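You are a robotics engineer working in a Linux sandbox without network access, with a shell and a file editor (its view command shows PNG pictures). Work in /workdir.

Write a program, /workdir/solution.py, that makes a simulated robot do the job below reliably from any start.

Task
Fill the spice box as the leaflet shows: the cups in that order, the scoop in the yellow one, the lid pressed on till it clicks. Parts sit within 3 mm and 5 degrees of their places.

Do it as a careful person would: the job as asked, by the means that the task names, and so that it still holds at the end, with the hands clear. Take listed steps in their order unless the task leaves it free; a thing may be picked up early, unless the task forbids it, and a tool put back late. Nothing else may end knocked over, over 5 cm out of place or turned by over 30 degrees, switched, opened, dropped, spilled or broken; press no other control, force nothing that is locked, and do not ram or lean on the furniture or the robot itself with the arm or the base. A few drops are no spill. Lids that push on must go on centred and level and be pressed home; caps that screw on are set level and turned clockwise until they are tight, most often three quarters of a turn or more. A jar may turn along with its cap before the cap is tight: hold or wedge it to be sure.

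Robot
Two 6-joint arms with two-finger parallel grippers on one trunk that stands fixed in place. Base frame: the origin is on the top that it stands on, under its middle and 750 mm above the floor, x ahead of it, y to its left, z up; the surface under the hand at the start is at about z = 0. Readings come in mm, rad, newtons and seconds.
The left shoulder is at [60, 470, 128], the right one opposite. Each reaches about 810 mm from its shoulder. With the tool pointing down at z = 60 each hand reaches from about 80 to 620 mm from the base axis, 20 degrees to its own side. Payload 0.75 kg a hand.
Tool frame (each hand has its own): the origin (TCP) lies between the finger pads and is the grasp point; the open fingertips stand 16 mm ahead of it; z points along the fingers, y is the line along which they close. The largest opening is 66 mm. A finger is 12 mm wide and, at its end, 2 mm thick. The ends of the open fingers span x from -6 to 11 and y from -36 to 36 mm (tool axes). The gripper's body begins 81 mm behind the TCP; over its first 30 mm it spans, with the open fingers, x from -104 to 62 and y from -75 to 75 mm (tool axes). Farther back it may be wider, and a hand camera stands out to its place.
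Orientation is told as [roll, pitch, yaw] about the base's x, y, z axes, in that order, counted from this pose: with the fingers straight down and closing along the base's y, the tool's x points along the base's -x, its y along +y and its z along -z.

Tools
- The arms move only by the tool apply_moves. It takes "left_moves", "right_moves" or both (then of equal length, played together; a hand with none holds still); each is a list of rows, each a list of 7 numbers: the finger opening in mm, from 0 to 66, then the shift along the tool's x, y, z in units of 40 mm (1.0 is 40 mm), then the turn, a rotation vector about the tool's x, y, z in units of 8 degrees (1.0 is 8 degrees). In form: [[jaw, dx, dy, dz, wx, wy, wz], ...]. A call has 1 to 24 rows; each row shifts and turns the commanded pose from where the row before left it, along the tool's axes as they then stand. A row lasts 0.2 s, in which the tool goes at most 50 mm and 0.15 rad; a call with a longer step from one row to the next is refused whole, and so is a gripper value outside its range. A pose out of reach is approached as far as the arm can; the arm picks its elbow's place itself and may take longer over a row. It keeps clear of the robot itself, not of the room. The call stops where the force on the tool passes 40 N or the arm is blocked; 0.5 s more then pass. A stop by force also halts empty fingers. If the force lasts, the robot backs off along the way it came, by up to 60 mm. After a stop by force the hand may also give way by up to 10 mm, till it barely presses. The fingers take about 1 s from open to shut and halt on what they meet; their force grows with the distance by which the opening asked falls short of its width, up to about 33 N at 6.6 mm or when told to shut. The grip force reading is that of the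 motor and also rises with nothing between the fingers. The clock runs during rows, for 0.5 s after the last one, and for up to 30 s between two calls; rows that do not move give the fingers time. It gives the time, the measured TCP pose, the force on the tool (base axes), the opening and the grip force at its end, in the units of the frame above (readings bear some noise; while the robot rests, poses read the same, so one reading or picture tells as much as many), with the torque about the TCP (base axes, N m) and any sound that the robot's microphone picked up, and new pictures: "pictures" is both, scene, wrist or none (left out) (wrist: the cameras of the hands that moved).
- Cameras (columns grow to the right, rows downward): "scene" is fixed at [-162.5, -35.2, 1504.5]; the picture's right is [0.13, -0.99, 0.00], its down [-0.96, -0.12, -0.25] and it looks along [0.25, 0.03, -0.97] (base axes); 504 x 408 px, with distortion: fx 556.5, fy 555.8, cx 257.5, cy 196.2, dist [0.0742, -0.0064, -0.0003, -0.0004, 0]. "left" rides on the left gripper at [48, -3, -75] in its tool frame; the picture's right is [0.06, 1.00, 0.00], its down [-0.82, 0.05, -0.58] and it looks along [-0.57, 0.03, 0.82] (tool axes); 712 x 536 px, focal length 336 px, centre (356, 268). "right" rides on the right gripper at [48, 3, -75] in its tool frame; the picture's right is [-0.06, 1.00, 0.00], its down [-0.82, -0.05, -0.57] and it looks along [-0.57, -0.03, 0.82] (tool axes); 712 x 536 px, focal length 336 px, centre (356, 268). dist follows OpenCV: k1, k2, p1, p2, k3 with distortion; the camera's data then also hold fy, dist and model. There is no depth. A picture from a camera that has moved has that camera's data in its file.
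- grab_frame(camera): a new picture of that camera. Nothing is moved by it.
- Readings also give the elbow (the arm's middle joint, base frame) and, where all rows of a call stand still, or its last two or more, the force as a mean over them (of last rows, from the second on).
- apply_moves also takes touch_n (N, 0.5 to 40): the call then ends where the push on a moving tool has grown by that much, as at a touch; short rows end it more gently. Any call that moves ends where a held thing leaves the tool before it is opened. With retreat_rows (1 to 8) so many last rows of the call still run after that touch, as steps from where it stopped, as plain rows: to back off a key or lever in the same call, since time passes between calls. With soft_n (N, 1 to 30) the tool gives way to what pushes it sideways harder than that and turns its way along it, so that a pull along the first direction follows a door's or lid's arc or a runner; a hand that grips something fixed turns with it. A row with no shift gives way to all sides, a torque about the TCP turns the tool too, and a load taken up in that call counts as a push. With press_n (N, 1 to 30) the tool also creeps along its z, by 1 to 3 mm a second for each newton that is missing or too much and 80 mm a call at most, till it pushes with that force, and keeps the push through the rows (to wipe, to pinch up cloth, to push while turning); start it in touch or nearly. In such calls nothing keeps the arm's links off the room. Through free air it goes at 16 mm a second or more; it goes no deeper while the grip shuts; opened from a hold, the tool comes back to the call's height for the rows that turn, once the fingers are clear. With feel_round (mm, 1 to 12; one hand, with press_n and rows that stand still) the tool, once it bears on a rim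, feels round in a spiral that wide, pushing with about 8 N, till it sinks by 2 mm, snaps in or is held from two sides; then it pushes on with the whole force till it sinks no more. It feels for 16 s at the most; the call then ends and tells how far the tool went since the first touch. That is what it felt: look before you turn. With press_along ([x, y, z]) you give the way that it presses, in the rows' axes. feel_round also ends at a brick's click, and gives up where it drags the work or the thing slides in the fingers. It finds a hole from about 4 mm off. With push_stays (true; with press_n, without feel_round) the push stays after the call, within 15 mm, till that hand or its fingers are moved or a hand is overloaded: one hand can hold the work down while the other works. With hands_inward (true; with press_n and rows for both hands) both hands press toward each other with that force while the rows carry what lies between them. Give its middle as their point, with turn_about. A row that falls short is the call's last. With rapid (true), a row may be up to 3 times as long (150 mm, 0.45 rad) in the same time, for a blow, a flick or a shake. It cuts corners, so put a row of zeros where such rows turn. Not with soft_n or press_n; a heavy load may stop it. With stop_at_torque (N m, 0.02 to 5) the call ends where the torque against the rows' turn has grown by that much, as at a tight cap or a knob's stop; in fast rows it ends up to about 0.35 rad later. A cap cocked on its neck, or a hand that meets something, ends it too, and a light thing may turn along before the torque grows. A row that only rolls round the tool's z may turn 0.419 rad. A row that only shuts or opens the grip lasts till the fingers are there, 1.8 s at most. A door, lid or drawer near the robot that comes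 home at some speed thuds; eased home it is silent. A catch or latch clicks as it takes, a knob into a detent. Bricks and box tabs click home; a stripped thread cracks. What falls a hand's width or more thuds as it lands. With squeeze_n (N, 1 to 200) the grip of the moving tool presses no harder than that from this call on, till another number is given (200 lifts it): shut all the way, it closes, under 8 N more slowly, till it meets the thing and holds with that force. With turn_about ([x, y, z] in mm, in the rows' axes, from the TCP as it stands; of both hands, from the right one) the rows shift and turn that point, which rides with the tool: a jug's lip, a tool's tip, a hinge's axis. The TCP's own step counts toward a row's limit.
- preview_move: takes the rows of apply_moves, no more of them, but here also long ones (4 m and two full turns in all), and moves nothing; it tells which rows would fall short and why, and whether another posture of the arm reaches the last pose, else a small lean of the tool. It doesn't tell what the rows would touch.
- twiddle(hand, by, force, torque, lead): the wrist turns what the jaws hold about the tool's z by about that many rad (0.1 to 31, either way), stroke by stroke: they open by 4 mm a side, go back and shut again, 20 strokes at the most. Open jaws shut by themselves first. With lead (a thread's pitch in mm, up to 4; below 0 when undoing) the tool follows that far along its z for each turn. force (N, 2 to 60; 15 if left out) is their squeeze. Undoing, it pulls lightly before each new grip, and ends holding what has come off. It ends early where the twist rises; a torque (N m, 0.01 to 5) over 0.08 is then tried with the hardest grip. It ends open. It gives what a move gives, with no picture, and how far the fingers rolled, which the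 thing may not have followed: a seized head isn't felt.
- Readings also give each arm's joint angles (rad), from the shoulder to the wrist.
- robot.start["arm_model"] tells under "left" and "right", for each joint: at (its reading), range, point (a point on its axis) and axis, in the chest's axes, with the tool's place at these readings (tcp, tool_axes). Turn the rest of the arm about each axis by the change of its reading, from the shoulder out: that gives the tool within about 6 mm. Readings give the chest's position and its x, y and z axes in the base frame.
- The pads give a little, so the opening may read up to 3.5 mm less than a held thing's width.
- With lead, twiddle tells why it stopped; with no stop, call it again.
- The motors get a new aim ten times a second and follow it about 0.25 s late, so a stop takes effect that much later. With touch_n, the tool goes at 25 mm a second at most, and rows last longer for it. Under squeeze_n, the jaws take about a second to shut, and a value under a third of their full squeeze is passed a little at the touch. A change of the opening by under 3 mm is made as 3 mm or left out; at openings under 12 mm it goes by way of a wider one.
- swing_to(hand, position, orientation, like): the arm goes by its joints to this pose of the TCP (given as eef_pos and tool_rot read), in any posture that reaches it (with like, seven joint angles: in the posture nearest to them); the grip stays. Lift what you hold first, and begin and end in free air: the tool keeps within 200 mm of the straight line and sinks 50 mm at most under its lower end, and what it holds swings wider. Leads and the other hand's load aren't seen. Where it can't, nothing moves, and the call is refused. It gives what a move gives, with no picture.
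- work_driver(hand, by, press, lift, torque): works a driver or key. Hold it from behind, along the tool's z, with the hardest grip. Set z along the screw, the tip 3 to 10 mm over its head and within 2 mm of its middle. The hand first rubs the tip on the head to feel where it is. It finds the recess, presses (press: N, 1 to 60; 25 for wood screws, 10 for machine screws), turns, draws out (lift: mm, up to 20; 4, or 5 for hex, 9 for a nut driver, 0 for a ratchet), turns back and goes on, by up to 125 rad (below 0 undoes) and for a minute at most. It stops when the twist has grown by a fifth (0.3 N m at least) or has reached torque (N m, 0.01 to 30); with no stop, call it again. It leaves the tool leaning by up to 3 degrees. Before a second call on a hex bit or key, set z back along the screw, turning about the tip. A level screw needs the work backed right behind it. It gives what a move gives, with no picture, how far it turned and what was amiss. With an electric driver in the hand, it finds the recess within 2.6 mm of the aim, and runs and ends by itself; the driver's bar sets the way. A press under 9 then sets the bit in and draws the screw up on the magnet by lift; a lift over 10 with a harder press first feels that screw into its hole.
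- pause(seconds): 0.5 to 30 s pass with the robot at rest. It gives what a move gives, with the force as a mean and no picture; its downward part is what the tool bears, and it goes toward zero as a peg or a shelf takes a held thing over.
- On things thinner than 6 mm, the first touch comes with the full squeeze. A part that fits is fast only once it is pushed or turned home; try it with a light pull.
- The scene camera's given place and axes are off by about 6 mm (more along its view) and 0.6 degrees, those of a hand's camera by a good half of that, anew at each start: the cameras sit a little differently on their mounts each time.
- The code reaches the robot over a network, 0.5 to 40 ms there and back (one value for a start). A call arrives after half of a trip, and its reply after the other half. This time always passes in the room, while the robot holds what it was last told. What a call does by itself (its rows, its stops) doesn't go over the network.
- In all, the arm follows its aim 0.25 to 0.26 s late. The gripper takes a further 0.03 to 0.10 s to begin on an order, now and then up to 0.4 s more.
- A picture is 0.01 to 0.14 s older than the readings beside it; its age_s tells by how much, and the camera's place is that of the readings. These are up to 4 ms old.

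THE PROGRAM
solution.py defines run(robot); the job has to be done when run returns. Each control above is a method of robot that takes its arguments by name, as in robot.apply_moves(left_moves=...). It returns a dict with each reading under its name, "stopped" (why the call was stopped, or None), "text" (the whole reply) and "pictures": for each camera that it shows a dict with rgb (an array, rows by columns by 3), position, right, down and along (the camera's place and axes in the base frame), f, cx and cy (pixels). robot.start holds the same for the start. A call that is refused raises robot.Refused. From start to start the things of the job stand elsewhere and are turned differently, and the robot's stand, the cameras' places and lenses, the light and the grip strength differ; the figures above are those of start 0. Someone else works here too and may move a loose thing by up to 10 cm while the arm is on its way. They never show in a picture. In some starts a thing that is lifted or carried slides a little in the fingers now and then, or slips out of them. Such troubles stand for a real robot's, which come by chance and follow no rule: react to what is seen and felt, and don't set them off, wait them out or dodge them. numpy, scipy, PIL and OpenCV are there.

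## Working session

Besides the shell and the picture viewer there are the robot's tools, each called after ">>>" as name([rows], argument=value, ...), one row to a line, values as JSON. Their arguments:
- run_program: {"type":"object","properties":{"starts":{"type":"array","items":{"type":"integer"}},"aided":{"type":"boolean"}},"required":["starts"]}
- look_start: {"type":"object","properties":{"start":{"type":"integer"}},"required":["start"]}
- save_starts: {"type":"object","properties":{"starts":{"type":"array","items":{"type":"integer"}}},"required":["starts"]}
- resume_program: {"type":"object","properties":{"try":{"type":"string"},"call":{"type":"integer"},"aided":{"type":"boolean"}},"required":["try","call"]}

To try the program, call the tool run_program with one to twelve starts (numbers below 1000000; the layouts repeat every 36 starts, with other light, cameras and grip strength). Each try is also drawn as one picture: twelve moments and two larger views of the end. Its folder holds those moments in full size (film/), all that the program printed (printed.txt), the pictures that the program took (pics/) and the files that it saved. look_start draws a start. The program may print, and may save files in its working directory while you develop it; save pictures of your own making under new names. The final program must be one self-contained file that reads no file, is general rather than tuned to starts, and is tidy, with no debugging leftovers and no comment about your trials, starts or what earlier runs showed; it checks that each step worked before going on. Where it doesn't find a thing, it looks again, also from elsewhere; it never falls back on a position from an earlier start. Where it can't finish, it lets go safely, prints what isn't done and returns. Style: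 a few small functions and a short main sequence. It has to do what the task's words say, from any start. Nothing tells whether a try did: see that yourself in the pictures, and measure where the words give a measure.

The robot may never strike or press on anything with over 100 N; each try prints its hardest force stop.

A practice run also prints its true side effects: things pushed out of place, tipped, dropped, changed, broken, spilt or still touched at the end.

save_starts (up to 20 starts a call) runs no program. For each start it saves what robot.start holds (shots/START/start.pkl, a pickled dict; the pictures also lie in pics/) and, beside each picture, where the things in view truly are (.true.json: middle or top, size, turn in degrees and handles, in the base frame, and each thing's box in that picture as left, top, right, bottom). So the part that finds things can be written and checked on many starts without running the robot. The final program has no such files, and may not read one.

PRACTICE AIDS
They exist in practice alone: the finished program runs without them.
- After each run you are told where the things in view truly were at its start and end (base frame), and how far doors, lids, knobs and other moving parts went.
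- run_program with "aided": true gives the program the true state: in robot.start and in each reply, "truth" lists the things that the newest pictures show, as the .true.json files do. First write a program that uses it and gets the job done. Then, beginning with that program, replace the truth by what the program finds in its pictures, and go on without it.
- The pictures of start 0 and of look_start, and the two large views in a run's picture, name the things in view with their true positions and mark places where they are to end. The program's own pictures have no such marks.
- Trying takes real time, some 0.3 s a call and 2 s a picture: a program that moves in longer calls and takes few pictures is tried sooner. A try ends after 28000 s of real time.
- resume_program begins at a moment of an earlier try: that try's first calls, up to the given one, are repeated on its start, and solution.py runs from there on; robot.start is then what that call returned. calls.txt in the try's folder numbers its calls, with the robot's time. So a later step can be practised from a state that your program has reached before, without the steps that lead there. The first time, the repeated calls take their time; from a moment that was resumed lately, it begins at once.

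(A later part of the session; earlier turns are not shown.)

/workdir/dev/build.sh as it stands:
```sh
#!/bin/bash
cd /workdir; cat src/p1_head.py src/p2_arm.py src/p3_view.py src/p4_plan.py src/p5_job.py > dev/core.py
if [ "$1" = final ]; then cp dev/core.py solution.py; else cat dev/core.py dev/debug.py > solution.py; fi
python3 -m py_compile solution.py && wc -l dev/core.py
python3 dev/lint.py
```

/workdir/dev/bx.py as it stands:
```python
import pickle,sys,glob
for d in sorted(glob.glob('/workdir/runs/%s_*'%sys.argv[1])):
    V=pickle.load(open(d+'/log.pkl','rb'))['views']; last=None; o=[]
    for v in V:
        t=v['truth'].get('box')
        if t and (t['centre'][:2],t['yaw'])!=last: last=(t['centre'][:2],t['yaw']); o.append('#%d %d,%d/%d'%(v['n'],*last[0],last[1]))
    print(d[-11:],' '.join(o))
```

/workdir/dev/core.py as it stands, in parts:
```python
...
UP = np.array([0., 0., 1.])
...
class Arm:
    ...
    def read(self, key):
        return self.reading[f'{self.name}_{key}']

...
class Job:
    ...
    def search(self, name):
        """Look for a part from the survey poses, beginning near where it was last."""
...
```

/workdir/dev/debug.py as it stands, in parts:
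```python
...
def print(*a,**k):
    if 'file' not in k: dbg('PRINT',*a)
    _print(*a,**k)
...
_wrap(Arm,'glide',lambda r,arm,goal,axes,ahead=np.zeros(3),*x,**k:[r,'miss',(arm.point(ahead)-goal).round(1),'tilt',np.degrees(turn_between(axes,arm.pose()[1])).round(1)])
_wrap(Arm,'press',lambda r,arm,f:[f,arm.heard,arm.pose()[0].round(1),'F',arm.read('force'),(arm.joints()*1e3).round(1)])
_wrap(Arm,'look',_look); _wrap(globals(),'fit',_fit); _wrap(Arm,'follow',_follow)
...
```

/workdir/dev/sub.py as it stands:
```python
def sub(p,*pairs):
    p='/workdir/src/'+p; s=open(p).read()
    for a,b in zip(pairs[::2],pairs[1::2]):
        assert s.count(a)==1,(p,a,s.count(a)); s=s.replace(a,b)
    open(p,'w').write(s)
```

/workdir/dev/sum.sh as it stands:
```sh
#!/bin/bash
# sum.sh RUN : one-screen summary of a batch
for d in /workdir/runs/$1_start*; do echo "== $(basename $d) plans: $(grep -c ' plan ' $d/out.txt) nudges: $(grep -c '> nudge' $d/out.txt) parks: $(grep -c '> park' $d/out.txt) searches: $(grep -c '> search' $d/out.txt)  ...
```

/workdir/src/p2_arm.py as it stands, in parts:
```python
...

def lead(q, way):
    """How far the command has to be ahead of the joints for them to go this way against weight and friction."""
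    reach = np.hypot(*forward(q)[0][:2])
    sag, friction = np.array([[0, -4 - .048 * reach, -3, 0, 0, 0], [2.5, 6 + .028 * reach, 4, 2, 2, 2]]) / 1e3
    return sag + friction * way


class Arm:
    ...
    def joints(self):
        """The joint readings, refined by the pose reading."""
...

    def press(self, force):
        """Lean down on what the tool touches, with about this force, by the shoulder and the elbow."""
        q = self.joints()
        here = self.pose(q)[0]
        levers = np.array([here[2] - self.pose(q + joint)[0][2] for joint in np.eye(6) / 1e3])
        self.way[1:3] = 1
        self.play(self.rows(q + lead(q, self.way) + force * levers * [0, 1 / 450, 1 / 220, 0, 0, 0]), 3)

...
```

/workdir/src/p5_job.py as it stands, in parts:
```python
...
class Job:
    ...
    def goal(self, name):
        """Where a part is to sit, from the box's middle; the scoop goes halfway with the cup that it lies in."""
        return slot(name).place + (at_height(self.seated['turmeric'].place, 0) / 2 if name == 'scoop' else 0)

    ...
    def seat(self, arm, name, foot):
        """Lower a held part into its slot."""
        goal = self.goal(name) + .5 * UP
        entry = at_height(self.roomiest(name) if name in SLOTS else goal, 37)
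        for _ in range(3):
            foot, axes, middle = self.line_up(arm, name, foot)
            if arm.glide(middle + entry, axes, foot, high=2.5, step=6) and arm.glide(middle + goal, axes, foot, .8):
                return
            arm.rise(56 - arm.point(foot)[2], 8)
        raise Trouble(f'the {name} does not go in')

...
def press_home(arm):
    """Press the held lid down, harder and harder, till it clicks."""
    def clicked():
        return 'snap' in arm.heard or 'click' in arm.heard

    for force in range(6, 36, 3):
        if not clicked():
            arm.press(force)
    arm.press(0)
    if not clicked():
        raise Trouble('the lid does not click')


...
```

```bash
cd /workdir; for f in $(grep -l "left the tool" runs/0{16,17,18,20}*/out.txt); do echo "== $f"; grep -m1 -B5 -A14 "left the tool" $f | grep -v " fit \| look " | cut -c1-150; done
```

```text
== runs/016_start14/out.txt
 464 #287    follow ~ l 2 [160.2 126.7  57.9] e [ 0.5 -0.2  0.4] x [ 2  6 -1  3 -3 -4] -+++-- F [0.7, -1.2, 4.1]
 466 #288    follow ~ l 2 [160.  127.4  49.8] e [-0.6 -0.  -0.1] x [ 2  9 -5  3  1 -6] -+++-- F [-0.1, -1.3, 3.9]
 467 #289    follow ~ l 2 [160.6 126.9  44.7] e [ 0.7  0.5 -0.3] x [ 1  4 -1  3 -3 -7] -+++-- F [-0.4, -0.5, 4.3]
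 467 #289    glide True miss [ 0.3 -0.3 -0.3] tilt [-0.2  0.2  0.6]
 468 #290    grip (0, 20) gap 54.6 18.7 [161.3 127.8  43.7] F [-1.7, 3.8, 3.9]
 471 #291   !! stopped stopped in row 9 (left hand): the held thing left the tool; the commanded pose is now the measured one
 471 #291   PRINT mustard: stopped in row 9 (left hand): the held thing left the tool; the commanded pose is now the measured one
 471 #291   > recover mustard
 473 #292    grip (60.1,) gap 60.3 0.1 [161.3 129.6 111.7] F [0.7, -0.4, -0.2]
 474 #293    grip (66,) gap 66.0 0.0 [161.2 129.6 111.7] F [1.1, -0.1, 0.1]
 476 #296    note must[ 1.5 -0.2]
 476 #296   plan mustard cost 0.0 left lean 0 flip False yaws [285. 300.] from [140. 154.   0.] to [284.  75.   4.]
 476 #296   > pick mustard
 478 #297    follow  l 3 [139.6 156.9 111.4] e [0.1 0.9 1.4] x [-4  4  1  2 -1 -8] --+--- F [5.3, -9.6, -0.8]
 479 #299    note must[ 1.2 -0.8]
 482 #300    follow  l 5 [138.3 156.6  72.5] e [-0.5 -0.2  0.5] x [ 2  4 -3 -2  1  0] -+++-- F [0.4, 2.2, 2.9]
== runs/018_start1/out.txt
 392 #233    follow ~ l 2 [227.4 425.9  49.7] e [-0.3  1.   0.7] x [ -4  10  -1   3  -5 -11] -+++-- F [0.3, -1.6, 6.3]
 393 #234    follow ~ l 2 [227.9 424.9  44.6] e [ 0.3  0.2 -0.4] x [ -6   8  -1   3  -2 -14] -+++-- F [1.3, 1.3, 5.2]
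 393 #234    glide True miss [ 0.3  0.1 -0.4] tilt [ 0.  -0.   0.1]
 394 #235   grip (0, 20) gap 54.5 18.7 [227.2 424.3  43.7] F [1.4, 0.5, 5.3]
 397 #236   follow  l 8 [225.5 424.7 108.1] e [-1.7 -0.  -1.6] x [ 3  4 -8 -2  3  3] ---++- F [1.6, -1.8, -8.4]
 400 #237   !! stopped stopped in row 10 (left hand): the held thing left the tool; the commanded pose is now the measured one
 400 #237   PRINT cumin: stopped in row 10 (left hand): the held thing left the tool; the commanded pose is now the measured one
 402 #238   grip (60.1,) gap 59.8 0.0 [306.1 292.5 105.7] F [1.0, -0.5, 1.0]
 402 #238   > search cumin
 403 #239    grip (66,) gap 65.8 0.1 [306.1 292.5 105.6] F [0.9, -0.7, 0.3]
 408 #241    follow  l 12 [297.7 325.7 262.1] e [-2.2  0.2  0.1] x [-2  8 -7  2  1 -2] ---+++ F [0.7, 1.0, -6.4]
 409 #243    note box[-2.   0.6] must[1.1 1.2] cumi[-0.8  3.3]
 409 #243   plan cumin cost 0.1 left lean 0 flip False yaws [330. 249.] from [223. 348.   0.] to [338.  75.   4.]
 409 #243   > approach cumin
 414 #244    follow  l 16 [220.8 350.1 112.8] e [-0.1  0.4  2.8] x [-2 10  3  0 -6 -3] +-+--- F [4.7, -4.2, 3.9]
 415 #246    note cumi[0.3 2.1] lent[ 0.  -0.1]
 418 #247    follow  l 6 [221.2 348.3  71.9] e [-0.2 -0.8 -0.1] x [ 1 -2  1  4 -2 -6] -++--- F [0.7, 1.2, 5.5]
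== runs/018_start29/out.txt
 345 #217    follow ~ l 2 [149.5 251.1  45.4] e [-0.6 -0.1 -0. ] x [-1  1  4  1 -5  4] -++--- F [0.6, -1.8, 4.8]
 346 #218    follow ~ l 2 [149.6 250.8  44.9] e [-0.6 -0.5 -0.5] x [-1  1  2  3 -3 -3] -+-+-- F [-3.1, 2.9, 0.9]
 346 #218    glide True miss [-0.7  0.4 -0.5] tilt [0.2 0.  0.3]
 348 #219   grip (0, 20) gap 54.2 17.7 [150.3 251.   44. ] F [-1.7, 0.8, 2.3]
 350 #220   follow  l 8 [150.7 251.4 109. ] e [-0.2  0.5 -1. ] x [ 0 -1 -2 -2  3 -5] ---+++ F [0.9, 1.7, -7.6]
 353 #221   !! stopped stopped in row 10 (left hand): the held thing left the tool; the commanded pose is now the measured one
 353 #221   PRINT chilli: stopped in row 10 (left hand): the held thing left the tool; the commanded pose is now the measured one
 354 #222   grip (60.1,) gap 60.0 0.1 [256.4 118.5 109.9] F [1.1, -0.3, 0.7]
 354 #222   > search chilli
 356 #223    grip (66,) gap 65.8 0.0 [256.4 118.6 109.9] F [0.4, -1.1, 0.0]
 359 #225    follow  l 10 [355.4 173.9 249. ] e [-1.8 -0.5 -1. ] x [  2   4 -10  -1   1   1] ++--++ F [-8.7, 8.7, -7.2]
 360 #227    note lent[ 7.1 -2.8] must[ 8.5 -6.5] cumi[10.3 -4.4] box[ 6.7 -4.6]
 368 #229    follow  l 27 [144.  110.8 260.6] e [-1.4 -0.  -1.4] x [  1   4 -10  -3   3  -8] -+--+- F [-3.4, 12.2, -7.0]
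 368 #231    note lent[ 8.5 -3.3] chil[ 8.9 -2.7] must[ 9.  -5.9] box[ 7.  -5.1]
 368 #231   plan chilli cost 5.8 left lean 24 flip False yaws [285. 189.] from [172. 200.   0.] to [375. -31.   4.]
 368 #231   > approach chilli
 372 #232    follow  l 10 [171.9 201.7 110.3] e [-0.8  0.4  0.3] x [-2  3 -3  1  0  1] ++++-+ F [-1.2, -0.8, 4.4]
== runs/020_start29/out.txt
 309 #180    follow ~ r 2 [ 192.5 -212.1   49.8] e [-0.2 -0.9 -0.2] x [ 2 -2  9  1 -5 -3] -++--+ F [1.5, 2.7, 5.1]
 310 #181    follow ~ r 2 [ 190.9 -210.8   44.6] e [ 0.2  1.1 -0.4] x [ 0 -4  9 -2 -4 -5] -+++-+ F [1.0, 3.3, 4.2]
 311 #182    follow ~ r 2 [ 191.9 -211.8   44. ] e [-0.3 -0.3 -0.6] x [ 0 -5  9 -1 -4 -4] -++--+ F [-1.5, -0.3, 2.9]
 311 #182    glide True miss [ 0.1 -0.4 -1. ] tilt [0.3 0.1 0.1]
 312 #183   grip (0, 20) gap 54.8 17.4 [ 192.1 -212.    43.7] F [1.9, 3.7, 11.0]
 315 #184   !! stopped stopped in row 6 (right hand): the held thing left the tool; the commanded pose is now the measured one
 315 #184   PRINT salt: stopped in row 6 (right hand): the held thing left the tool; the commanded pose is now the measured one
 316 #185   grip (60.1,) gap 60.3 0.0 [ 192.1 -212.6   94.9] F [1.0, 0.6, 0.5]
 316 #185   > search salt
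 318 #186    follow  r 2 [ 193.  -213.5  108.5] e [-0.4 -1.2  3.5] x [ 5 15 -4 -2  3  6] ----++ F [-1.6, -0.2, -7.8]
 319 #187    grip (66,) gap 66.1 0.1 [ 193.3 -213.2  108.4] F [1.0, 2.6, 0.5]
 326 #190    follow  r 21 [ 213.6 -238.3  260.5] e [-2.1  0.9 -1.6] x [-1  4 -9 -4  0 -1] ++--+- F [-1.9, -7.4, -6.9]
 328 #192    note salt[ 3.1 -3.1] lid[ 2.1 -4.6]
 328 #192   plan salt cost 0.1 right lean 0 flip False yaws [ 30. 129.] from [ 194. -211.    0.] to [344. -80.   4.]
 328 #192   > approach salt
 334 #194    follow  r 21 [ 192.5 -213.   111.9] e [ 0.1 -1.1  1.9] x [ 4  5  2 -1 -3  3] -+++-+ F [1.1, 0.5, 4.5]
 335 #196    note lid[ 2.3 -5.5]
 338 #197    follow  r 5 [ 191.5 -212.9   73.7] e [0.2 0.5 1.7] x [-2  5  0 -1 -1 -3] ++++-+ F [0.9, 2.2, 5.3]
== runs/020_start8/out.txt
 447 #277    follow ~ l 2 [202.7 260.2  58.4] e [-0.3 -0.7  1. ] x [ -6   5   4   8  -5 -15] -+++-- F [0.8, 0.6, 4.9]
 449 #278    follow ~ l 2 [203.1 260.   49.3] e [ 0.2 -0.5 -1.2] x [-2  0  5  5 -3 -4] -+++-- F [1.3, -0.4, 4.7]
 450 #279    follow ~ l 2 [203.8 260.9  45. ] e [-0.3  0.5 -0.1] x [-5  3  1  7  1 -8] +++--- F [-0.8, -1.4, 4.7]
 450 #279    glide True miss [ 0.3  0.6 -0. ] tilt [ 0.1 -0.2 -0.5]
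 451 #280   grip (0, 20) gap 54.2 17.7 [203.7 261.   44.9] F [-0.3, 0.6, 6.3]
 454 #281   !! stopped stopped in row 9 (left hand): the held thing left the tool; the commanded pose is now the measured one
 454 #281   PRINT mustard: stopped in row 9 (left hand): the held thing left the tool; the commanded pose is now the measured one
 456 #282   grip (60.1,) gap 60.6 0.1 [204.1 261.6 111.9] F [-1.7, 1.7, -1.0]
 456 #282   > search mustard
 457 #283    grip (66,) gap 65.7 0.1 [204.1 261.6 111.9] F [-1.2, 1.7, -0.8]
 462 #285    follow  l 16 [204.7 231.3 262. ] e [-1.2 -0.6 -0.1] x [ 2  3 -3  0  0 -3] ++--+- F [-6.0, 4.3, -6.4]
 463 #287    note must[1.1 2.8] lent[0.3 1.9]
 463 #287   plan mustard cost 0.0 left lean 0 flip False yaws [300. 309.] from [190. 223.   0.] to [285.  28.   4.]
 463 #287   > approach mustard
 468 #288    follow  l 15 [188.6 225.3 111.6] e [ 0.  -0.   1.6] x [-2  5  1  3 -2 -1] -+++-+ F [1.1, -0.6, 4.3]
 470 #290    note must[1.2 3.1]
 472 #291    follow  l 5 [188.4 225.8  72.2] e [-0.3 -0.2  0.2] x [-1  4 -4  3  4 -6] -+++-+ F [1.2, -0.1, 5.1]
```

```bash
cd /workdir/dev; cat > e3.py <<'E'
from sub import sub
sub('p2_arm.py',
'''    def press(self, force):
        """Lean down on what the tool touches, with about this force, by the shoulder and the elbow."""
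        q = self.joints()
        here''','''    def press(self, q, force):
        """Lean down with about this force on what the tool touches at the joint angles q."""
        here''',
"force * levers * [0, 1 / 450, 1 / 220, 0, 0, 0]), 3)","force * levers / STIFFNESS), 3)",
'''def lead(q, way):''','''STIFFNESS = np.array([450, 450, 220, 60, 60, 60])      # of the joints, in N m per rad


def lead(q, way):''')
sub('p5_job.py',
'''    for force in range(6, 36, 3):
        if not clicked():
            arm.press(force)
    arm.press(0)
''','''    touch = arm.joints()
    for force in range(8, 48, 4):
        if not clicked():
            arm.press(touch, force)
    arm.press(arm.joints(), 0)
''',
"goal = self.goal(name) + .5 * UP","goal = self.goal(name) + (2 if name == 'lid' else .5) * UP")
E
python3 e3.py; sed -i "s/_wrap(Arm,'press',lambda r,arm,f:/_wrap(Arm,'press',lambda r,arm,q,f:/" debug.py; ./build.sh; python3 mock.py 17 1 0
```

```text
1127 dev/core.py
mock 17 t 521 worst 1.0
```

>>> run_program(starts=[36,40,43,46,48,51,52,55,56,57], aided=true)

```text
start 36: the program ran to its end; ended at 636 s after 411 calls; force stops 0; side effects: none; picture: runs/021_start36/film.png
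truly, at the start (base frame, mm): turmeric cup middle [239.0, -189.0, 20.0], turned -5.0 degrees; chilli cup middle [130.0, 255.0, 20.0], turned -85.0 degrees; salt cup middle [225.0, -363.0, 20.0], turned -143.0 degrees; cardamom cup middle [327.0, 161.0, 20.0], turned 152.0 degrees; lentil cup middle [150.0, 114.0, 20.0], turned 103.0 degrees; mustard cup middle [294.0, 253.0, 20.0], turned 111.0 degrees; cumin cup middle [141.0, -95.0, 20.0], turned -70.0 degrees; spice scoop middle [394.0, -174.0, 5.0], turned 7.0 degrees; spice box lid middle [388.0, -371.0, 18.0], turned -6.0 degrees; pan lid middle [570.0, 435.0, 106.0], turned -94.0 degrees; clear tub middle [570.0, 435.0, 50.0], turned -94.0 degrees; rice tin middle [231.0, -540.0, 23.0], turned -90.0 degrees; stew tin middle [361.0, -550.0, 23.0], turned -90.0 degrees; tiffin lid middle [483.0, -605.0, 18.0], turned -90.0 degrees; tiffin carrier middle [237.0, -680.0, 70.0], turned -90.0 degrees; dal tin middle [376.0, -680.0, 23.0], turned -90.0 degrees
truly, at the end (base frame, mm): turmeric cup middle [311.0, -27.0, 24.0], turned -5.0 degrees; chilli cup middle [367.0, -27.0, 24.0], turned 180.0 degrees; salt cup middle [339.0, -76.0, 24.0], turned -44.0 degrees; cardamom cup middle [281.0, -75.0, 24.0], turned -78.0 degrees; lentil cup middle [252.0, -27.0, 24.0], turned 179.0 degrees; mustard cup middle [282.0, 23.0, 24.0], turned 105.0 degrees; cumin cup middle [339.0, 23.0, 24.0], turned 132.0 degrees; spice scoop middle [310.0, -27.0, 36.0], turned -90.0 degrees; spice box lid middle [310.0, -26.0, 52.0], turned -21.0 degrees; pan lid middle [570.0, 435.0, 106.0], turned -94.0 degrees; stew tin middle [361.0, -550.0, 23.0], turned -90.0 degrees; clear tub middle [570.0, 435.0, 50.0], turned -94.0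 degrees; rice tin middle [231.0, -540.0, 23.0], turned -90.0 degrees; tiffin lid middle [483.0, -605.0, 18.0], turned -90.0 degrees; dal tin middle [376.0, -680.0, 23.0], turned -90.0 degrees; tiffin carrier middle [237.0, -680.0, 70.0], turned -90.0 degrees

start 40: the program ran to its end; ended at 727 s after 484 calls; force stops 0; side effects: none; picture: runs/021_start40/film.png
truly, at the start (base frame, mm): turmeric cup middle [106.0, -270.0, 20.0], turned -143.0 degrees; chilli cup middle [226.0, 248.0, 20.0], turned 149.0 degrees; salt cup middle [211.0, -199.0, 20.0], turned 64.0 degrees; cardamom cup middle [351.0, 270.0, 20.0], turned -12.0 degrees; lentil cup middle [403.0, 155.0, 20.0], turned -108.0 degrees; mustard cup middle [112.0, 53.0, 20.0], turned -36.0 degrees; cumin cup middle [290.0, 121.0, 20.0], turned -111.0 degrees; spice scoop middle [241.0, -399.0, 5.0], turned 66.0 degrees; spice box lid middle [386.0, -260.0, 18.0], turned -90.0 degrees; spice box middle [311.0, -25.0, 23.0], turned -90.0 degrees; spice box leaflet middle [584.0, -25.0, 133.0], turned -90.0 degrees; rice tin middle [231.0, -540.0, 23.0], turned -90.0 degrees
truly, at the end (base frame, mm): turmeric cup middle [311.0, -25.0, 24.0], turned -99.0 degrees; chilli cup middle [369.0, -25.0, 24.0], turned 37.0 degrees; salt cup middle [339.0, -75.0, 24.0], turned 132.0 degrees; cardamom cup middle [282.0, -74.0, 24.0], turned 133.0 degrees; lentil cup middle [253.0, -26.0, 24.0], turned 57.0 degrees; mustard cup middle [281.0, 25.0, 24.0], turned -118.0 degrees; cumin cup middle [338.0, 25.0, 24.0], turned -162.0 degrees; spice scoop middle [310.0, -25.0, 36.0], turned -90.0 degrees; spice box lid middle [311.0, -25.0, 52.0], turned -105.0 degrees; stew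 tin middle [361.0, -550.0, 23.0], turned -90.0 degrees; rice tin middle [231.0, -540.0, 23.0], turned -90.0 degrees; tiffin lid middle [483.0, -605.0, 18.0], turned -90.0 degrees; dal tin middle [376.0, -680.0, 23.0], turned -90.0 degrees; tiffin carrier middle [237.0, -680.0, 70.0], turned -90.0 degrees

start 43: the program ran to its end; ended at 627 s after 414 calls; force stops 0; side effects: none; picture: runs/021_start43/film.png
truly, at the start (base frame, mm): turmeric cup middle [115.0, -197.0, 20.0], turned -109.0 degrees; chilli cup middle [137.0, 12.0, 20.0], turned 110.0 degrees; salt cup middle [179.0, -327.0, 20.0], turned 128.0 degrees; cardamom cup middle [115.0, 121.0, 20.0], turned -37.0 degrees; lentil cup middle [331.0, 148.0, 20.0], turned -172.0 degrees; mustard cup middle [154.0, 292.0, 20.0], turned -30.0 degrees; cumin cup middle [327.0, 338.0, 20.0], turned 116.0 degrees; spice scoop middle [272.0, -443.0, 5.0], turned -132.0 degrees; spice box lid middle [357.0, -236.0, 18.0], turned -92.0 degrees; spice box middle [310.0, -25.0, 23.0], turned -90.0 degrees; spice box leaflet middle [586.0, 28.0, 133.0], turned -90.0 degrees; stew tin middle [361.0, -550.0, 23.0], turned -90.0 degrees; rice tin middle [231.0, -540.0, 23.0], turned -90.0 degrees; tiffin lid middle [483.0, -605.0, 18.0], turned -90.0 degrees; dal tin middle [376.0, -680.0, 23.0], turned -90.0 degrees
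truly, at the end (base frame, mm): turmeric cup middle [310.0, -23.0, 24.0], turned -125.0 degrees; chilli cup middle [366.0, -24.0, 24.0], turned -93.0 degrees; salt cup middle [338.0, -73.0, 24.0], turned -118.0 degrees; cardamom cup middle [280.0, -73.0, 24.0], turned 107.0 degrees; lentil cup middle [251.0, -25.0, 24.0], turned -127.0 degrees; mustard cup middle [281.0, 25.0, 24.0], turned 157.0 degrees; cumin cup middle [338.0, 26.0, 24.0], turned 35.0 degrees; spice scoop middle [310.0, -24.0, 36.0], turned -90.0 degrees; spice box lid middle [310.0, -24.0, 52.0], turned -62.0 degrees; pan lid middle [570.0, 435.0, 106.0], turned -94.0 degrees; stew tin middle [361.0, -550.0, 23.0], turned -90.0 degrees; clear tub middle [570.0, 435.0, 50.0], turned -94.0 degrees; rice tin middle [231.0, -540.0, 23.0], turned -90.0 degrees; tiffin lid middle [483.0, -605.0, 18.0], turned -90.0 degrees; dal tin middle [376.0, -680.0, 23.0], turned -90.0 degrees; tiffin carrier middle [237.0, -680.0, 70.0], turned -90.0 degrees

start 46: the program ran to its end; ended at 716 s after 466 calls; force stops 0; side effects: none; picture: runs/021_start46/film.png
truly, at the start (base frame, mm): turmeric cup middle [82.0, -168.0, 20.0], turned -121.0 degrees; chilli cup middle [245.0, 257.0, 20.0], turned -19.0 degrees; salt cup middle [153.0, -47.0, 20.0], turned 64.0 degrees; cardamom cup middle [265.0, 172.0, 20.0], turned -78.0 degrees; lentil cup middle [369.0, 165.0, 20.0], turned -143.0 degrees; mustard cup middle [124.0, 64.0, 20.0], turned 80.0 degrees; cumin cup middle [410.0, 334.0, 20.0], turned -1.0 degrees; spice scoop middle [130.0, -262.0, 5.0], turned -9.0 degrees; spice box lid middle [347.0, -276.0, 18.0], turned -89.0 degrees; spice box middle [310.0, -25.0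, 23.0], turned -90.0 degrees; spice box leaflet middle [539.0, 76.0, 133.0], turned -88.0 degrees; pan lid middle [570.0, 435.0, 106.0], turned -94.0 degrees; clear tub middle [570.0, 435.0, 50.0], turned -94.0 degrees
truly, at the end (base frame, mm): turmeric cup middle [311.0, -27.0, 24.0], turned -166.0 degrees; chilli cup middle [367.0, -27.0, 24.0], turned -145.0 degrees; salt cup middle [339.0, -75.0, 24.0], turned 118.0 degrees; cardamom cup middle [281.0, -77.0, 24.0], turned 49.0 degrees; lentil cup middle [252.0, -27.0, 24.0], turned -98.0 degrees; mustard cup middle [282.0, 23.0, 24.0], turned 29.0 degrees; cumin cup middle [339.0, 24.0, 24.0], turned 52.0 degrees; spice scoop middle [311.0, -26.0, 36.0], turned -90.0 degrees; spice box lid middle [310.0, -27.0, 52.0], turned -75.0 degrees; pan lid middle [570.0, 435.0, 106.0], turned -94.0 degrees; stew tin middle [361.0, -550.0, 23.0], turned -90.0 degrees; clear tub middle [570.0, 435.0, 50.0], turned -94.0 degrees; rice tin middle [231.0, -540.0, 23.0], turned -90.0 degrees; tiffin lid middle [483.0, -605.0, 18.0], turned -90.0 degrees; dal tin middle [376.0, -680.0, 23.0], turned -90.0 degrees; tiffin carrier middle [237.0, -680.0, 70.0], turned -90.0 degrees

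start 48: the program ran to its end; ended at 643 s after 404 calls; force stops 0; side effects: none; picture: runs/021_start48/film.png
truly, at the start (base frame, mm): turmeric cup middle [174.0, -104.0, 20.0], turned 23.0 degrees; chilli cup middle [215.0, 393.0, 20.0], turned 143.0 degrees; salt cup middle [133.0, -251.0, 20.0], turned 10.0 degrees; cardamom cup middle [402.0, 385.0, 20.0], turned 149.0 degrees; lentil cup middle [333.0, 262.0, 20.0], turned 104.0 degrees; mustard cup middle [163.0, 186.0, 20.0], turned 77.0 degrees; cumin cup middle [119.0, 5.0, 20.0], turned 68.0 degrees; spice scoop middle [319.0, -329.0, 5.0], turned 43.0 degrees; spice box lid middle [385.0, -160.0, 18.0], turned -90.0 degrees; spice box middle [310.0, 75.0, 23.0], turned -90.0 degrees; spice box leaflet middle [584.0, 75.0, 133.0], turned -90.0 degrees; rice tin middle [231.0, -440.0, 23.0], turned -90.0 degrees; stew tin middle [361.0, -450.0, 23.0], turned -90.0 degrees
truly, at the end (base frame, mm): turmeric cup middle [309.0, 72.0, 24.0], turned -172.0 degrees; chilli cup middle [366.0, 71.0, 24.0], turned 2.0 degrees; salt cup middle [338.0, 22.0, 24.0], turned -116.0 degrees; cardamom cup middle [280.0, 23.0, 24.0], turned 8.0 degrees; lentil cup middle [252.0, 73.0, 24.0], turned 134.0 degrees; mustard cup middle [281.0, 122.0, 24.0], turned 102.0 degrees; cumin cup middle [338.0, 120.0, 24.0], turned -14.0 degrees; spice scoop middle [309.0, 72.0, 36.0], turned -91.0 degrees; spice box lid middle [309.0, 72.0, 52.0], turned 105.0 degrees; stew tin middle [361.0, -450.0, 23.0], turned -90.0 degrees; pan lid middle [570.0, 535.0, 106.0], turned -94.0 degrees; tiffin lid middle [483.0, -505.0, 18.0], turned -90.0 degrees; dal tin middle [376.0, -580.0, 23.0],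 turned -90.0 degrees; rice tin middle [231.0, -440.0, 23.0], turned -90.0 degrees; clear tub middle [570.0, 535.0, 50.0], turned -94.0 degrees; tiffin carrier middle [237.0, -580.0, 70.0], turned -90.0 degrees

start 51: the program ran to its end; ended at 691 s after 454 calls; force stops 0; side effects: none; picture: runs/021_start51/film.png
truly, at the start (base frame, mm): turmeric cup middle [411.0, -443.0, 20.0], turned 32.0 degrees; chilli cup middle [413.0, 219.0, 20.0], turned 23.0 degrees; salt cup middle [258.0, -405.0, 20.0], turned -12.0 degrees; cardamom cup middle [128.0, 11.0, 20.0], turned -142.0 degrees; lentil cup middle [397.0, 130.0, 20.0], turned 9.0 degrees; cumin cup middle [168.0, 97.0, 20.0], turned 171.0 degrees; spice scoop middle [71.0, -103.0, 5.0], turned -54.0 degrees; spice box lid middle [342.0, -251.0, 18.0], turned -88.0 degrees; spice box middle [310.0, -25.0, 23.0], turned -90.0 degrees; spice box leaflet middle [584.0, -25.0, 133.0], turned -90.0 degrees; stew tin middle [361.0, -550.0, 23.0], turned -90.0 degrees; rice tin middle [231.0, -540.0, 23.0], turned -90.0 degrees; tiffin lid middle [483.0, -605.0, 18.0], turned -90.0 degrees; tiffin carrier middle [237.0, -680.0, 70.0], turned -90.0 degrees; dal tin middle [376.0, -680.0, 23.0], turned -90.0 degrees
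truly, at the end (base frame, mm): turmeric cup middle [309.0, -26.0, 24.0], turned -69.0 degrees; chilli cup middle [366.0, -26.0, 24.0], turned 2.0 degrees; salt cup middle [338.0, -76.0, 24.0], turned 103.0 degrees; cardamom cup middle [282.0, -75.0, 24.0], turned -74.0 degrees; lentil cup middle [251.0, -26.0, 24.0], turned 160.0 degrees; mustard cup middle [280.0, 23.0, 24.0], turned 115.0 degrees; cumin cup middle [338.0, 23.0, 24.0], turned 135.0 degrees; spice scoop middle [308.0, -25.0, 36.0], turned -89.0 degrees; spice box lid middle [310.0, -26.0, 52.0], turned -72.0 degrees; pan lid middle [570.0, 435.0, 106.0], turned -94.0 degrees; stew tin middle [361.0, -550.0, 23.0], turned -90.0 degrees; clear tub middle [570.0, 435.0, 50.0], turned -94.0 degrees; rice tin middle [231.0, -540.0, 23.0], turned -90.0 degrees; tiffin lid middle [483.0, -605.0, 18.0], turned -90.0 degrees; dal tin middle [376.0, -680.0, 23.0], turned -90.0 degrees; tiffin carrier middle [237.0, -680.0, 70.0], turned -90.0 degrees
lid: stopped in row 7 (right hand): the held thing left the tool; the commanded pose is now the measured one

start 52: the program ran to its end; ended at 631 s after 414 calls; force stops 0; side effects: none; picture: runs/021_start52/film.png
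truly, at the start (base frame, mm): turmeric cup middle [25.0, -148.0, 20.0], turned 113.0 degrees; chilli cup middle [262.0, 278.0, 20.0], turned 45.0 degrees; salt cup middle [146.0, -131.0, 20.0], turned -147.0 degrees; cardamom cup middle [257.0, 138.0, 20.0], turned -107.0 degrees; lentil cup middle [368.0, 175.0, 20.0], turned -31.0 degrees; mustard cup middle [129.0, 266.0, 20.0], turned -160.0 degrees; cumin cup middle [133.0, 135.0, 20.0], turned 72.0 degrees; spice scoop middle [400.0, -427.0, 5.0], turned 64.0 degrees; spice box lid middle [333.0, -237.0, 18.0], turned -170.0 degrees; spice box middle [310.0, -25.0, 23.0], turned -90.0 degrees; spice box leaflet middle [564.0, -10.0, 133.0], turned -88.0 degrees; stew tin middle [361.0, -550.0, 23.0], turned -90.0 degrees; pan lid middle [570.0, 435.0, 106.0], turned -94.0 degrees
truly, at the end (base frame, mm): turmeric cup middle [310.0, -27.0, 24.0], turned 68.0 degrees; chilli cup middle [367.0, -27.0, 24.0], turned -81.0 degrees; salt cup middle [339.0, -76.0, 24.0], turned -93.0 degrees; cardamom cup middle [282.0, -75.0, 24.0], turned 21.0 degrees; lentil cup middle [252.0, -26.0, 24.0], turned 13.0 degrees; mustard cup middle [282.0, 23.0, 24.0], turned -151.0 degrees; cumin cup middle [339.0, 23.0, 24.0], turned 37.0 degrees; spice scoop middle [310.0, -27.0, 36.0], turned -90.0 degrees; spice box lid middle [310.0, -26.0, 52.0], turned -155.0 degrees; pan lid middle [570.0, 435.0, 106.0], turned -94.0 degrees; stew tin middle [361.0, -550.0, 23.0], turned -90.0 degrees; clear tub middle [570.0, 435.0, 50.0], turned -94.0 degrees; tiffin lid middle [483.0, -605.0, 18.0], turned -90.0 degrees; dal tin middle [376.0, -680.0, 23.0], turned -90.0 degrees

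start 55: the program ran to its end; ended at 720 s after 464 calls; force stops 0; side effects: none; picture: runs/021_start55/film.png
truly, at the start (base frame, mm): turmeric cup middle [263.0, -270.0, 20.0], turned 45.0 degrees; chilli cup middle [330.0, 334.0, 20.0], turned 112.0 degrees; salt cup middle [215.0, -178.0, 20.0], turned -94.0 degrees; cardamom cup middle [125.0, 16.0, 20.0], turned 160.0 degrees; lentil cup middle [367.0, 201.0, 20.0], turned 116.0 degrees; mustard cup middle [179.0, 257.0, 20.0], turned 20.0 degrees; cumin cup middle [156.0, 125.0, 20.0], turned -152.0 degrees; spice scoop middle [180.0, -342.0, 5.0], turned -94.0 degrees; spice box lid middle [434.0, -383.0, 18.0], turned 84.0 degrees; spice box middle [310.0, -25.0, 23.0], turned -90.0 degrees; spice box leaflet middle [541.0, 42.0, 133.0], turned -93.0 degrees; rice tin middle [231.0, -540.0, 23.0], turned -90.0 degrees
truly, at the end (base frame, mm): turmeric cup middle [311.0, -27.0, 24.0], turned 61.0 degrees; chilli cup middle [367.0, -26.0, 24.0], turned -63.0 degrees; salt cup middle [339.0, -76.0, 24.0], turned -25.0 degrees; cardamom cup middle [282.0, -75.0, 24.0], turned -126.0 degrees; lentil cup middle [253.0, -26.0, 24.0], turned 157.0 degrees; mustard cup middle [282.0, 23.0, 24.0], turned 28.0 degrees; cumin cup middle [339.0, 24.0, 24.0], turned 172.0 degrees; spice scoop middle [310.0, -25.0, 36.0], turned -90.0 degrees; spice box lid middle [310.0, -26.0, 52.0], turned -37.0 degrees; pan lid middle [570.0, 435.0, 106.0], turned -94.0 degrees; stew tin middle [361.0, -550.0, 23.0], turned -90.0 degrees; clear tub middle [570.0, 435.0, 50.0], turned -94.0 degrees; rice tin middle [231.0, -540.0, 23.0], turned -90.0 degrees; tiffin lid middle [483.0, -605.0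, 18.0], turned -90.0 degrees; dal tin middle [376.0, -680.0, 23.0], turned -90.0 degrees; tiffin carrier middle [237.0, -680.0, 70.0], turned -90.0 degrees
cardamom: stopped in row 7 (right hand): the held thing left the tool; the commanded pose is now the measured one
cardamom: stopped in row 8 (right hand): the held thing left the tool; the commanded pose is now the measured one

start 56: the program ran to its end; ended at 727 s after 470 calls; force stops 0; side effects: none; picture: runs/021_start56/film.png
truly, at the start (base frame, mm): turmeric cup middle [95.0, -124.0, 20.0], turned 23.0 degrees; chilli cup middle [361.0, 172.0, 20.0], turned 153.0 degrees; salt cup middle [224.0, -318.0, 20.0], turned -87.0 degrees; cardamom cup middle [153.0, 136.0, 20.0], turned 99.0 degrees; lentil cup middle [437.0, 338.0, 20.0], turned 69.0 degrees; mustard cup middle [248.0, 331.0, 20.0], turned -44.0 degrees; cumin cup middle [120.0, 27.0, 20.0], turned -24.0 degrees; spice scoop middle [176.0, -242.0, 5.0], turned 70.0 degrees; spice box lid middle [365.0, -212.0, 18.0], turned -90.0 degrees; spice box middle [310.0, 25.0, 23.0], turned -90.0 degrees; spice box leaflet middle [584.0, 25.0, 133.0], turned -90.0 degrees; rice tin middle [231.0, -490.0, 23.0], turned -90.0 degrees; stew tin middle [361.0, -500.0, 23.0], turned -90.0 degrees
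truly, at the end (base frame, mm): turmeric cup middle [310.0, 26.0, 24.0], turned 22.0 degrees; chilli cup middle [367.0, 25.0, 24.0], turned 42.0 degrees; salt cup middle [340.0, -24.0, 24.0], turned -49.0 degrees; cardamom cup middle [283.0, -26.0, 24.0], turned -114.0 degrees; lentil cup middle [253.0, 26.0, 24.0], turned -110.0 degrees; mustard cup middle [281.0, 74.0, 24.0], turned -51.0 degrees; cumin cup middle [339.0, 75.0, 24.0], turned -149.0 degrees; spice scoop middle [310.0, 25.0, 36.0], turned -90.0 degrees; spice box lid middle [310.0, 25.0, 52.0], turned -90.0 degrees; pan lid middle [570.0, 485.0, 106.0], turned -94.0 degrees; stew tin middle [361.0, -500.0, 23.0], turned -90.0 degrees; clear tub middle [570.0, 485.0, 50.0], turned -94.0 degrees; tiffin lid middle [483.0, -555.0, 18.0], turned -90.0 degrees; rice tin middle [231.0, -490.0, 23.0], turned -90.0 degrees; dal tin middle [376.0, -630.0, 23.0], turned -90.0 degrees; tiffin carrier middle [237.0, -630.0, 70.0], turned -90.0 degrees

start 57: the program ran to its end; ended at 645 s after 416 calls; force stops 0; side effects: none; picture: runs/021_start57/film.png
truly, at the start (base frame, mm): turmeric cup middle [171.0, -174.0, 20.0], turned -98.0 degrees; chilli cup middle [138.0, -49.0, 20.0], turned 68.0 degrees; salt cup middle [99.0, -295.0, 20.0], turned -93.0 degrees; cardamom cup middle [387.0, 134.0, 20.0], turned -56.0 degrees; lentil cup middle [161.0, 134.0, 20.0], turned -92.0 degrees; mustard cup middle [436.0, 264.0, 20.0], turned -32.0 degrees; cumin cup middle [280.0, 135.0, 20.0], turned -21.0 degrees; spice scoop middle [288.0, -436.0, 5.0], turned 89.0 degrees; spice box lid middle [366.0, -245.0, 18.0], turned -83.0 degrees; spice box middle [310.0, -25.0,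 23.0], turned -90.0 degrees; spice box leaflet middle [584.0, -25.0, 133.0], turned -90.0 degrees; stew tin middle [361.0, -550.0, 23.0], turned -90.0 degrees; rice tin middle [231.0, -540.0, 23.0], turned -90.0 degrees; tiffin lid middle [483.0, -605.0, 18.0], turned -90.0 degrees; dal tin middle [376.0, -680.0, 23.0], turned -90.0 degrees; tiffin carrier middle [237.0, -680.0, 70.0], turned -90.0 degrees
truly, at the end (base frame, mm): turmeric cup middle [310.0, -26.0, 24.0], turned -98.0 degrees; chilli cup middle [367.0, -26.0, 24.0], turned 166.0 degrees; salt cup middle [339.0, -75.0, 24.0], turned -39.0 degrees; cardamom cup middle [281.0, -74.0, 24.0], turned 118.0 degrees; lentil cup middle [252.0, -25.0, 24.0], turned -17.0 degrees; mustard cup middle [282.0, 23.0, 24.0], turned 98.0 degrees; cumin cup middle [339.0, 23.0, 24.0], turned -72.0 degrees; spice scoop middle [310.0, -26.0, 36.0], turned -91.0 degrees; spice box lid middle [310.0, -25.0, 52.0], turned -38.0 degrees; pan lid middle [570.0, 435.0, 106.0], turned -94.0 degrees; stew tin middle [361.0, -550.0, 23.0], turned -90.0 degrees; clear tub middle [570.0, 435.0, 50.0], turned -94.0 degrees; rice tin middle [231.0, -540.0, 23.0], turned -90.0 degrees; tiffin lid middle [483.0, -605.0, 18.0], turned -90.0 degrees; dal tin middle [376.0, -680.0, 23.0], turned -90.0 degrees; tiffin carrier middle [237.0, -680.0, 70.0], turned -90.0 degrees
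```

```bash
cd /workdir; dev/sum.sh 021; dev/build.sh >/dev/null; python3 dev/bx.py 021
```

```text
== 021_start36 plans: 9 nudges: 1 parks: 0 searches: 0 snap at: press 16 snap
 636 #411 END turm[ 1. -1.] card[-0.4 0.6] salt[ 0.4 -0.4] chil[-0.2 -1.] cumi[ 0.4 -0.6] must[ 0.6 -0.6] lent[-0.8 -1.] scoo[ 0. -1.] yaw -90 lid[0. 0.]
== 021_start40 plans: 11 nudges: 1 parks: 0 searches: 0 snap at: press 16 snap
 727 #484 END turm[0. 0.] card[-0.4 0.6] salt[-0.6 -0.4] chil[0.8 0.] cumi[-1.6 0.4] must[-1.4 0.4] lent[-0.8 -1.] scoo[-1. 0.] yaw -90 lid[0. 0.]
== 021_start43 plans: 9 nudges: 0 parks: 0 searches: 0 snap at: press 16 snap
 627 #414 END turm[0. 1.] card[-1.4 0.6] salt[-0.6 0.6] chil[-1.2 0.] cumi[-0.6 0.4] must[-0.4 -0.6] lent[-1.8 -1.] scoo[0. 0.] yaw -90 lid[0. 0.]
== 021_start46 plans: 10 nudges: 2 parks: 0 searches: 1 snap at: press 20 snap
 716 #466 END turm[1. 0.] card[-0.4 -0.4] salt[0.4 1.6] chil[-0.2 0.] cumi[0.4 1.4] must[0.6 0.4] lent[-0.8 -0.] scoo[1. 1.] yaw -90 lid[0. 0.]
== 021_start48 plans: 9 nudges: 0 parks: 0 searches: 0 snap at: press 16 snap
 643 #404 END turm[0. 0.] card[-0.4 0.6] salt[ 0.4 -0.4] chil[-0.2 -1.] cumi[ 0.4 -1.6] must[0.6 0.4] lent[0.2 1.] scoo[0. 0.] yaw -91 lid[0. 0.]
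== 021_start51 plans: 10 nudges: 1 parks: 0 searches: 1 snap at: press 20 snap
 633 #415 PRINT lid: stopped in row 7 (right hand): the held thing left the tool; the commanded pose is now the measured one
 691 #454 END turm[-1. 0.] card[0.6 0.6] salt[-0.6 -0.4] chil[-1.2 0.] cumi[-0.6 -0.6] must[-1.4 -0.6] lent[-1.8 -0.] scoo[-2. 1.] yaw -89 lid[0. 0.]
== 021_start52 plans: 9 nudges: 1 parks: 0 searches: 0 snap at: press 16 snap
 631 #414 END turm[ 0. -1.] card[0.6 0.6] salt[ 0.4 -0.4] chil[-0.2 -1.] cumi[ 0.4 -0.6] must[ 0.6 -0.6] lent[-0.8 -0.] scoo[ 0. -1.] yaw -90 lid[0. 0.]
== 021_start55 plans: 11 nudges: 0 parks: 0 searches: 2 snap at: press 20 snap
 237 #128 PRINT cardamom: stopped in row 7 (right hand): the held thing left the tool; the commanded pose is now the measured one
 285 #152 PRINT cardamom: stopped in row 8 (right hand): the held thing left the tool; the commanded pose is now the measured one
 720 #464 END turm[ 1. -1.] card[0.6 0.6] salt[ 0.4 -0.4] chil[-0.2 0.] cumi[0.4 0.4] must[ 0.6 -0.6] lent[ 0.2 -0.] scoo[0. 1.] yaw -90 lid[0. 0.]
== 021_start56 plans: 9 nudges: 4 parks: 0 searches: 0 snap at: press 16 snap
 727 #470 END turm[0. 1.] card[ 1.6 -1.4] salt[1.4 0.6] chil[-0.2 0.] cumi[0.4 0.4] must[-0.4 -0.6] lent[0.2 1.] scoo[0. 0.] yaw -90 lid[0. 0.]
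== 021_start57 plans: 9 nudges: 0 parks: 0 searches: 0 snap at: press 16 snap
 645 #416 END turm[ 0. -1.] card[-0.4 0.6] salt[ 0.4 -0.4] chil[-0.2 -1.] cumi[ 0.4 -1.6] must[ 0.6 -1.6] lent[-0.8 -0.] scoo[ 0. -1.] yaw -91 lid[0. 0.]
021_start36 #20 310,-25/-90 #121 311,-25/-90
021_start40 #6 311,-25/-90
021_start43 #6 310,-25/-90 #153 311,-25/-90 #316 310,-24/-90
021_start46 #6 310,-25/-90 #213 311,-26/-90
021_start48 #6 310,75/-90 #132 311,75/-90 #173 310,75/-90
021_start51 #6 310,-25/-90 #159 310,-26/-90
021_start52 #6 310,-25/-90
021_start55 #6 310,-25/-90
021_start56 #6 310,25/-90 #233 311,25/-90
021_start57 #6 310,-25/-90 #282 311,-25/-90
```

```bash
cd /workdir; for d in runs/021_* runs/020_*; do echo "$(basename $d) $(grep -A1 ' inspect .*scoo' $d/out.txt | tail -2 | tr '\n' ' ' | grep -o -E '(turm|scoo)\[[^]]*\]( yaw [-0-9.]*)?' | tr '\n' ' ' | sed 's/  */ /g')"; done; grep -E "inspect|TRUE|> nudge|> put_in" runs/021_start56/out.txt | cut -c1-190 | sed 's/  */ /g; s/ 0\. *\]/]/g' | sed -n 5,32p
```

```text
021_start36 turm[ 0.8 -1.3] scoo[ 1.1 -1.2] yaw -89.7 turm[ 0. -1. 0.] scoo[ 0. -1. 0.] yaw -90 
021_start40 turm[-0.4 -0.3] scoo[-0.4 0.4] yaw -90.0 turm[0. 0. 0.] scoo[0. 0. 0.] yaw -90 
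021_start43 turm[0.1 0.7] scoo[0.7 0.2] yaw -90.2 turm[0. 1. 0.] scoo[0. 0. 0.] yaw -90 
021_start46 turm[ 0.7 -0.3] scoo[0.9 0. ] yaw -90.4 turm[0. 0. 0.] scoo[0. 0. 0.] yaw -90 
021_start48 turm[-0.1 -0.1] scoo[-0.4 -0.7] yaw -90.1 turm[ 0. -1. 0.] scoo[ 0. -1. 0.] yaw -91 
021_start51 turm[-1.3 -0.1] scoo[-1.1 0.3] yaw -89.5 turm[-1. 1. 0.] scoo[-1. 1. 0.] yaw -89 
021_start52 turm[-0.4 -0.7] scoo[-0.4 -0.5] yaw -89.7 turm[0. 0. 0.] scoo[0. 0. 0.] yaw -90 
021_start55 turm[-0.1 0. ] scoo[-0.3 0.6] yaw -89.7 turm[ 1. -1. 0.] scoo[0. 0. 0.] yaw -90 
021_start56 turm[-0.6 -0.1] scoo[-0.3 -0.9] yaw -90.3 turm[-1. 1. 0.] scoo[-1. 0. 0.] yaw -90 
021_start57 turm[-0.3 -1. ] scoo[-0.7 -0.3] yaw -90.4 turm[ 0. -1. 0.] scoo[-1. 0. 0.] yaw -90 
020_start11 turm[ 0.2 -1.1] scoo[ 0.2 -1.4] yaw -89.7 turm[ 1. -1. 0.] scoo[ 0. -1. 0.] yaw -89 
020_start17 turm[-0.1 -0.6] scoo[ 0.1 -0.3] yaw -90.3 turm[ 1. -1. 0.] scoo[0. 0. 0.] yaw -90 
020_start18 turm[-1.3 0.6] scoo[-0.4 0.8] yaw -90.5 turm[0. 1. 0.] scoo[0. 1. 0.] yaw -91 
020_start22 turm[-0.6 -1. ] scoo[ 0.3 -0.5] yaw -89.8 turm[-1. 0. 0.] scoo[0. 1. 0.] yaw -90 
020_start29 turm[ 0.5 -0.5] scoo[ 1.3 -0.4] yaw -91.5 turm[1. 0. 0.] scoo[1. 1. 0.] yaw -91 
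020_start31 turm[-1. -0.1] scoo[ 0.8 -0.1] yaw -90.2 turm[0. 0. 0.] scoo[1. 0. 0.] yaw -90 
020_start8 turm[-0.3 0.2] scoo[-0.5 0.1] yaw -89.9 turm[ 0. -1. 0.] scoo[0. 0. 0.] yaw -90 
020_start9 turm[-0.1 0.1] scoo[-0.2 1.4] yaw -88.7 turm[1. 0. 0.] scoo[0. 2. 0.] yaw -89 
 285 #165 inspect turm[0.3 0.5] card[0. 0.9] 
 TRUE turm[0. 1.] card[0.6 0.6]
 285 #165 > put_in salt
 333 #197 inspect turm[-0.2 0.4] card[-0.4 1. ] salt[1. 0.4] 
 TRUE turm[0. 1.] card[0.6 0.6] salt[1.4 0.6]
 333 #197 > put_in chilli
 384 #233 inspect turm[0.2 0.8] card[0. 1.2] salt[0.9 0.2] chil[ 0. -0.1] 
 TRUE turm[0. 1.] card[-0.4 0.6] salt[ 0.4 -0.4] chil[-0.2 0.]
 384 #233 > put_in cumin
 435 #268 inspect turm[-0.4 0.4] card[-0.4 1.4] salt[0.5 0.7] chil[-0.4 -0. ] cumi[-1. 0.3] 
 TRUE turm[-1. 0.] card[-0.4 0.6] salt[ 0.4 -0.4] chil[-0.2 0.] cumi[-1.6 0.4]
 435 #268 > put_in mustard
 474 #298 inspect turm[-0.6 0.4] card[-0.2 1. ] salt[-1.2 3.1] chil[-0.6 -0.1] cumi[-0.7 -0.1] must[0.1 0.3] 
 TRUE turm[-1. 1.] card[-0.4 1.6] salt[0.4 0.6] chil[-0.2 0.] cumi[-0.6 0.4] must[-0.4 0.4]
 474 #298 > nudge salt
 485 #302 inspect turm[-0.6 0.5] card[-0.6 1.6] salt[0.2 0.4] chil[-0.8 -0.1] cumi[-0.7 -0.1] must[0.1 0.9] 
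 TRUE turm[-1. 1.] card[-0.4 1.6] salt[0.4 0.6] chil[-0.2 0.] cumi[-0.6 0.4] must[-0.4 0.4]
 488 #305 inspect turm[-0.4 0.2] card[-0.4 1.4] salt[0.3 0.2] chil[-0.7 -0.4] cumi[-0.7 -0.1] must[0.1 0.9] 
 TRUE turm[-1. 1.] card[-0.4 1.6] salt[0.4 0.6] chil[-0.2 0.] cumi[-0.6 0.4] must[-0.4 0.4]
 501 #316 inspect turm[-0.4 0.4] card[-0.4 1.4] salt[0.2 0.1] chil[-0.7 -0.3] cumi[-0.7 -0.1] must[0.3 0.7] 
 TRUE turm[-1. 1.] card[-0.4 1.6] salt[0.4 0.6] chil[-0.2 0.] cumi[-0.6 0.4] must[-0.4 0.4]
 501 #316 > put_in lentil
 558 #350 inspect turm[-1.] card[ 1. -1.6] salt[-1.3 1.3] chil[-0.7 -0.4] cumi[-0.1 -0.6] must[1.6 1.8] lent[-0.5 0.3] 
 TRUE turm[-1. 1.] card[ 0.6 -1.4] salt[0.4 0.6] chil[-0.2 0.] cumi[-0.6 0.4] must[0.6 2.4] lent[-0.8 1.]
 558 #350 > nudge mustard
 562 #353 inspect turm[-0.5 0.8] card[ 1. -1.6] salt[-0.2 1.7] chil[-0.2 0.2] cumi[0.3 0.1] must[1.8 2.2] lent[-0.3 0.8] 
 TRUE turm[-1. 1.] card[ 0.6 -1.4] salt[0.4 0.6] chil[-0.2 0.] cumi[-0.6 0.4] must[0.6 2.4] lent[-0.8 1.]
 565 #356 inspect turm[-0.6 0.5] card[ 1. -1.6] salt[-1.3 3. ] chil[-0.3 -0.2] cumi[-0.1 -0. ] must[1.7 1.9] lent[-0.4 0.6] 
```

```bash
cd /workdir; cat > dev/slips.py <<'E'
import re,sys,glob,numpy as np
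for f in sorted(x for r in sys.argv[1:] for x in glob.glob('/workdir/runs/%s_*/out.txt'%r)):
    L=open(f).read().split('\n')
    for i,l in enumerate(L):
        if 'PRINT' in l and ('left the tool' in l or 'slipped' in l):
            n=l.split('PRINT ')[1].split(':')[0]
            P=lambda rng:next((L[k] for k in rng if ' plan ' in L[k]),'')
            a,b=P(range(i,0,-1)),P(range(i,len(L))); fr=lambda s:np.array(re.search(r'from \[(.*?)\]',s).group(1).split(),float)
            tcp=np.array(re.search(r'\[(.*?)\]',L[i+1]).group(1).split(),float) if 'grip' in L[i+1] else None
            d=fr(b)-fr(a) if b else np.zeros(3)
            print(f.split('/')[3],n,re.search(r'row \d+',l) and re.search(r'row \d+',l).group(0),'lift' if 'grip (0' in L[i-2] else 'carry',re.search(r'(left|right) lean.*?\]',a).group(0),'from',fr(a)[:2],'tcp',tcp,'fell by %.0f toward %.0f'%(np.hypot(*d[:2]),np.degrees(np.arctan2(d[1],d[0]))%360))
E
python3 dev/slips.py 018 020 021; ls runs/021_start55/film | head -3
```

```text
018_start1 cumin row 10 carry left lean 0 flip False yaws [345. 249.] from [230. 425.] tcp [306.1 292.5 105.7] fell by 77 toward 265
018_start29 chilli row 10 carry left lean 24 flip False yaws [285. 189.] from [151. 252.] tcp [256.4 118.5 109.9] fell by 56 toward 292
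020_start29 salt row 6 lift right lean 0 flip False yaws [ 30. 129.] from [ 193. -210.] tcp [ 192.1 -212.6   94.9] fell by 1 toward 315
020_start8 mustard row 9 lift left lean 0 flip False yaws [300. 309.] from [205. 257.] tcp [204.1 261.6 111.9] fell by 37 toward 246
021_start51 lid row 7 lift right lean 0 flip False yaws [45. 60.] from [ 340. -252.] tcp [ 337.8 -252.6   93.4] fell by 1 toward 225
021_start55 cardamom row 7 lift right lean 0 flip False yaws [ 0. 69.] from [120.  15.] tcp [116.7  13.9 103. ] fell by 4 toward 194
021_start55 cardamom row 8 lift right lean 12 flip False yaws [30. 69.] from [116.  14.] tcp [113.8  12.1 107.6] fell by 12 toward 222
00_0s.png
01_28s.png
02_57s.png
```

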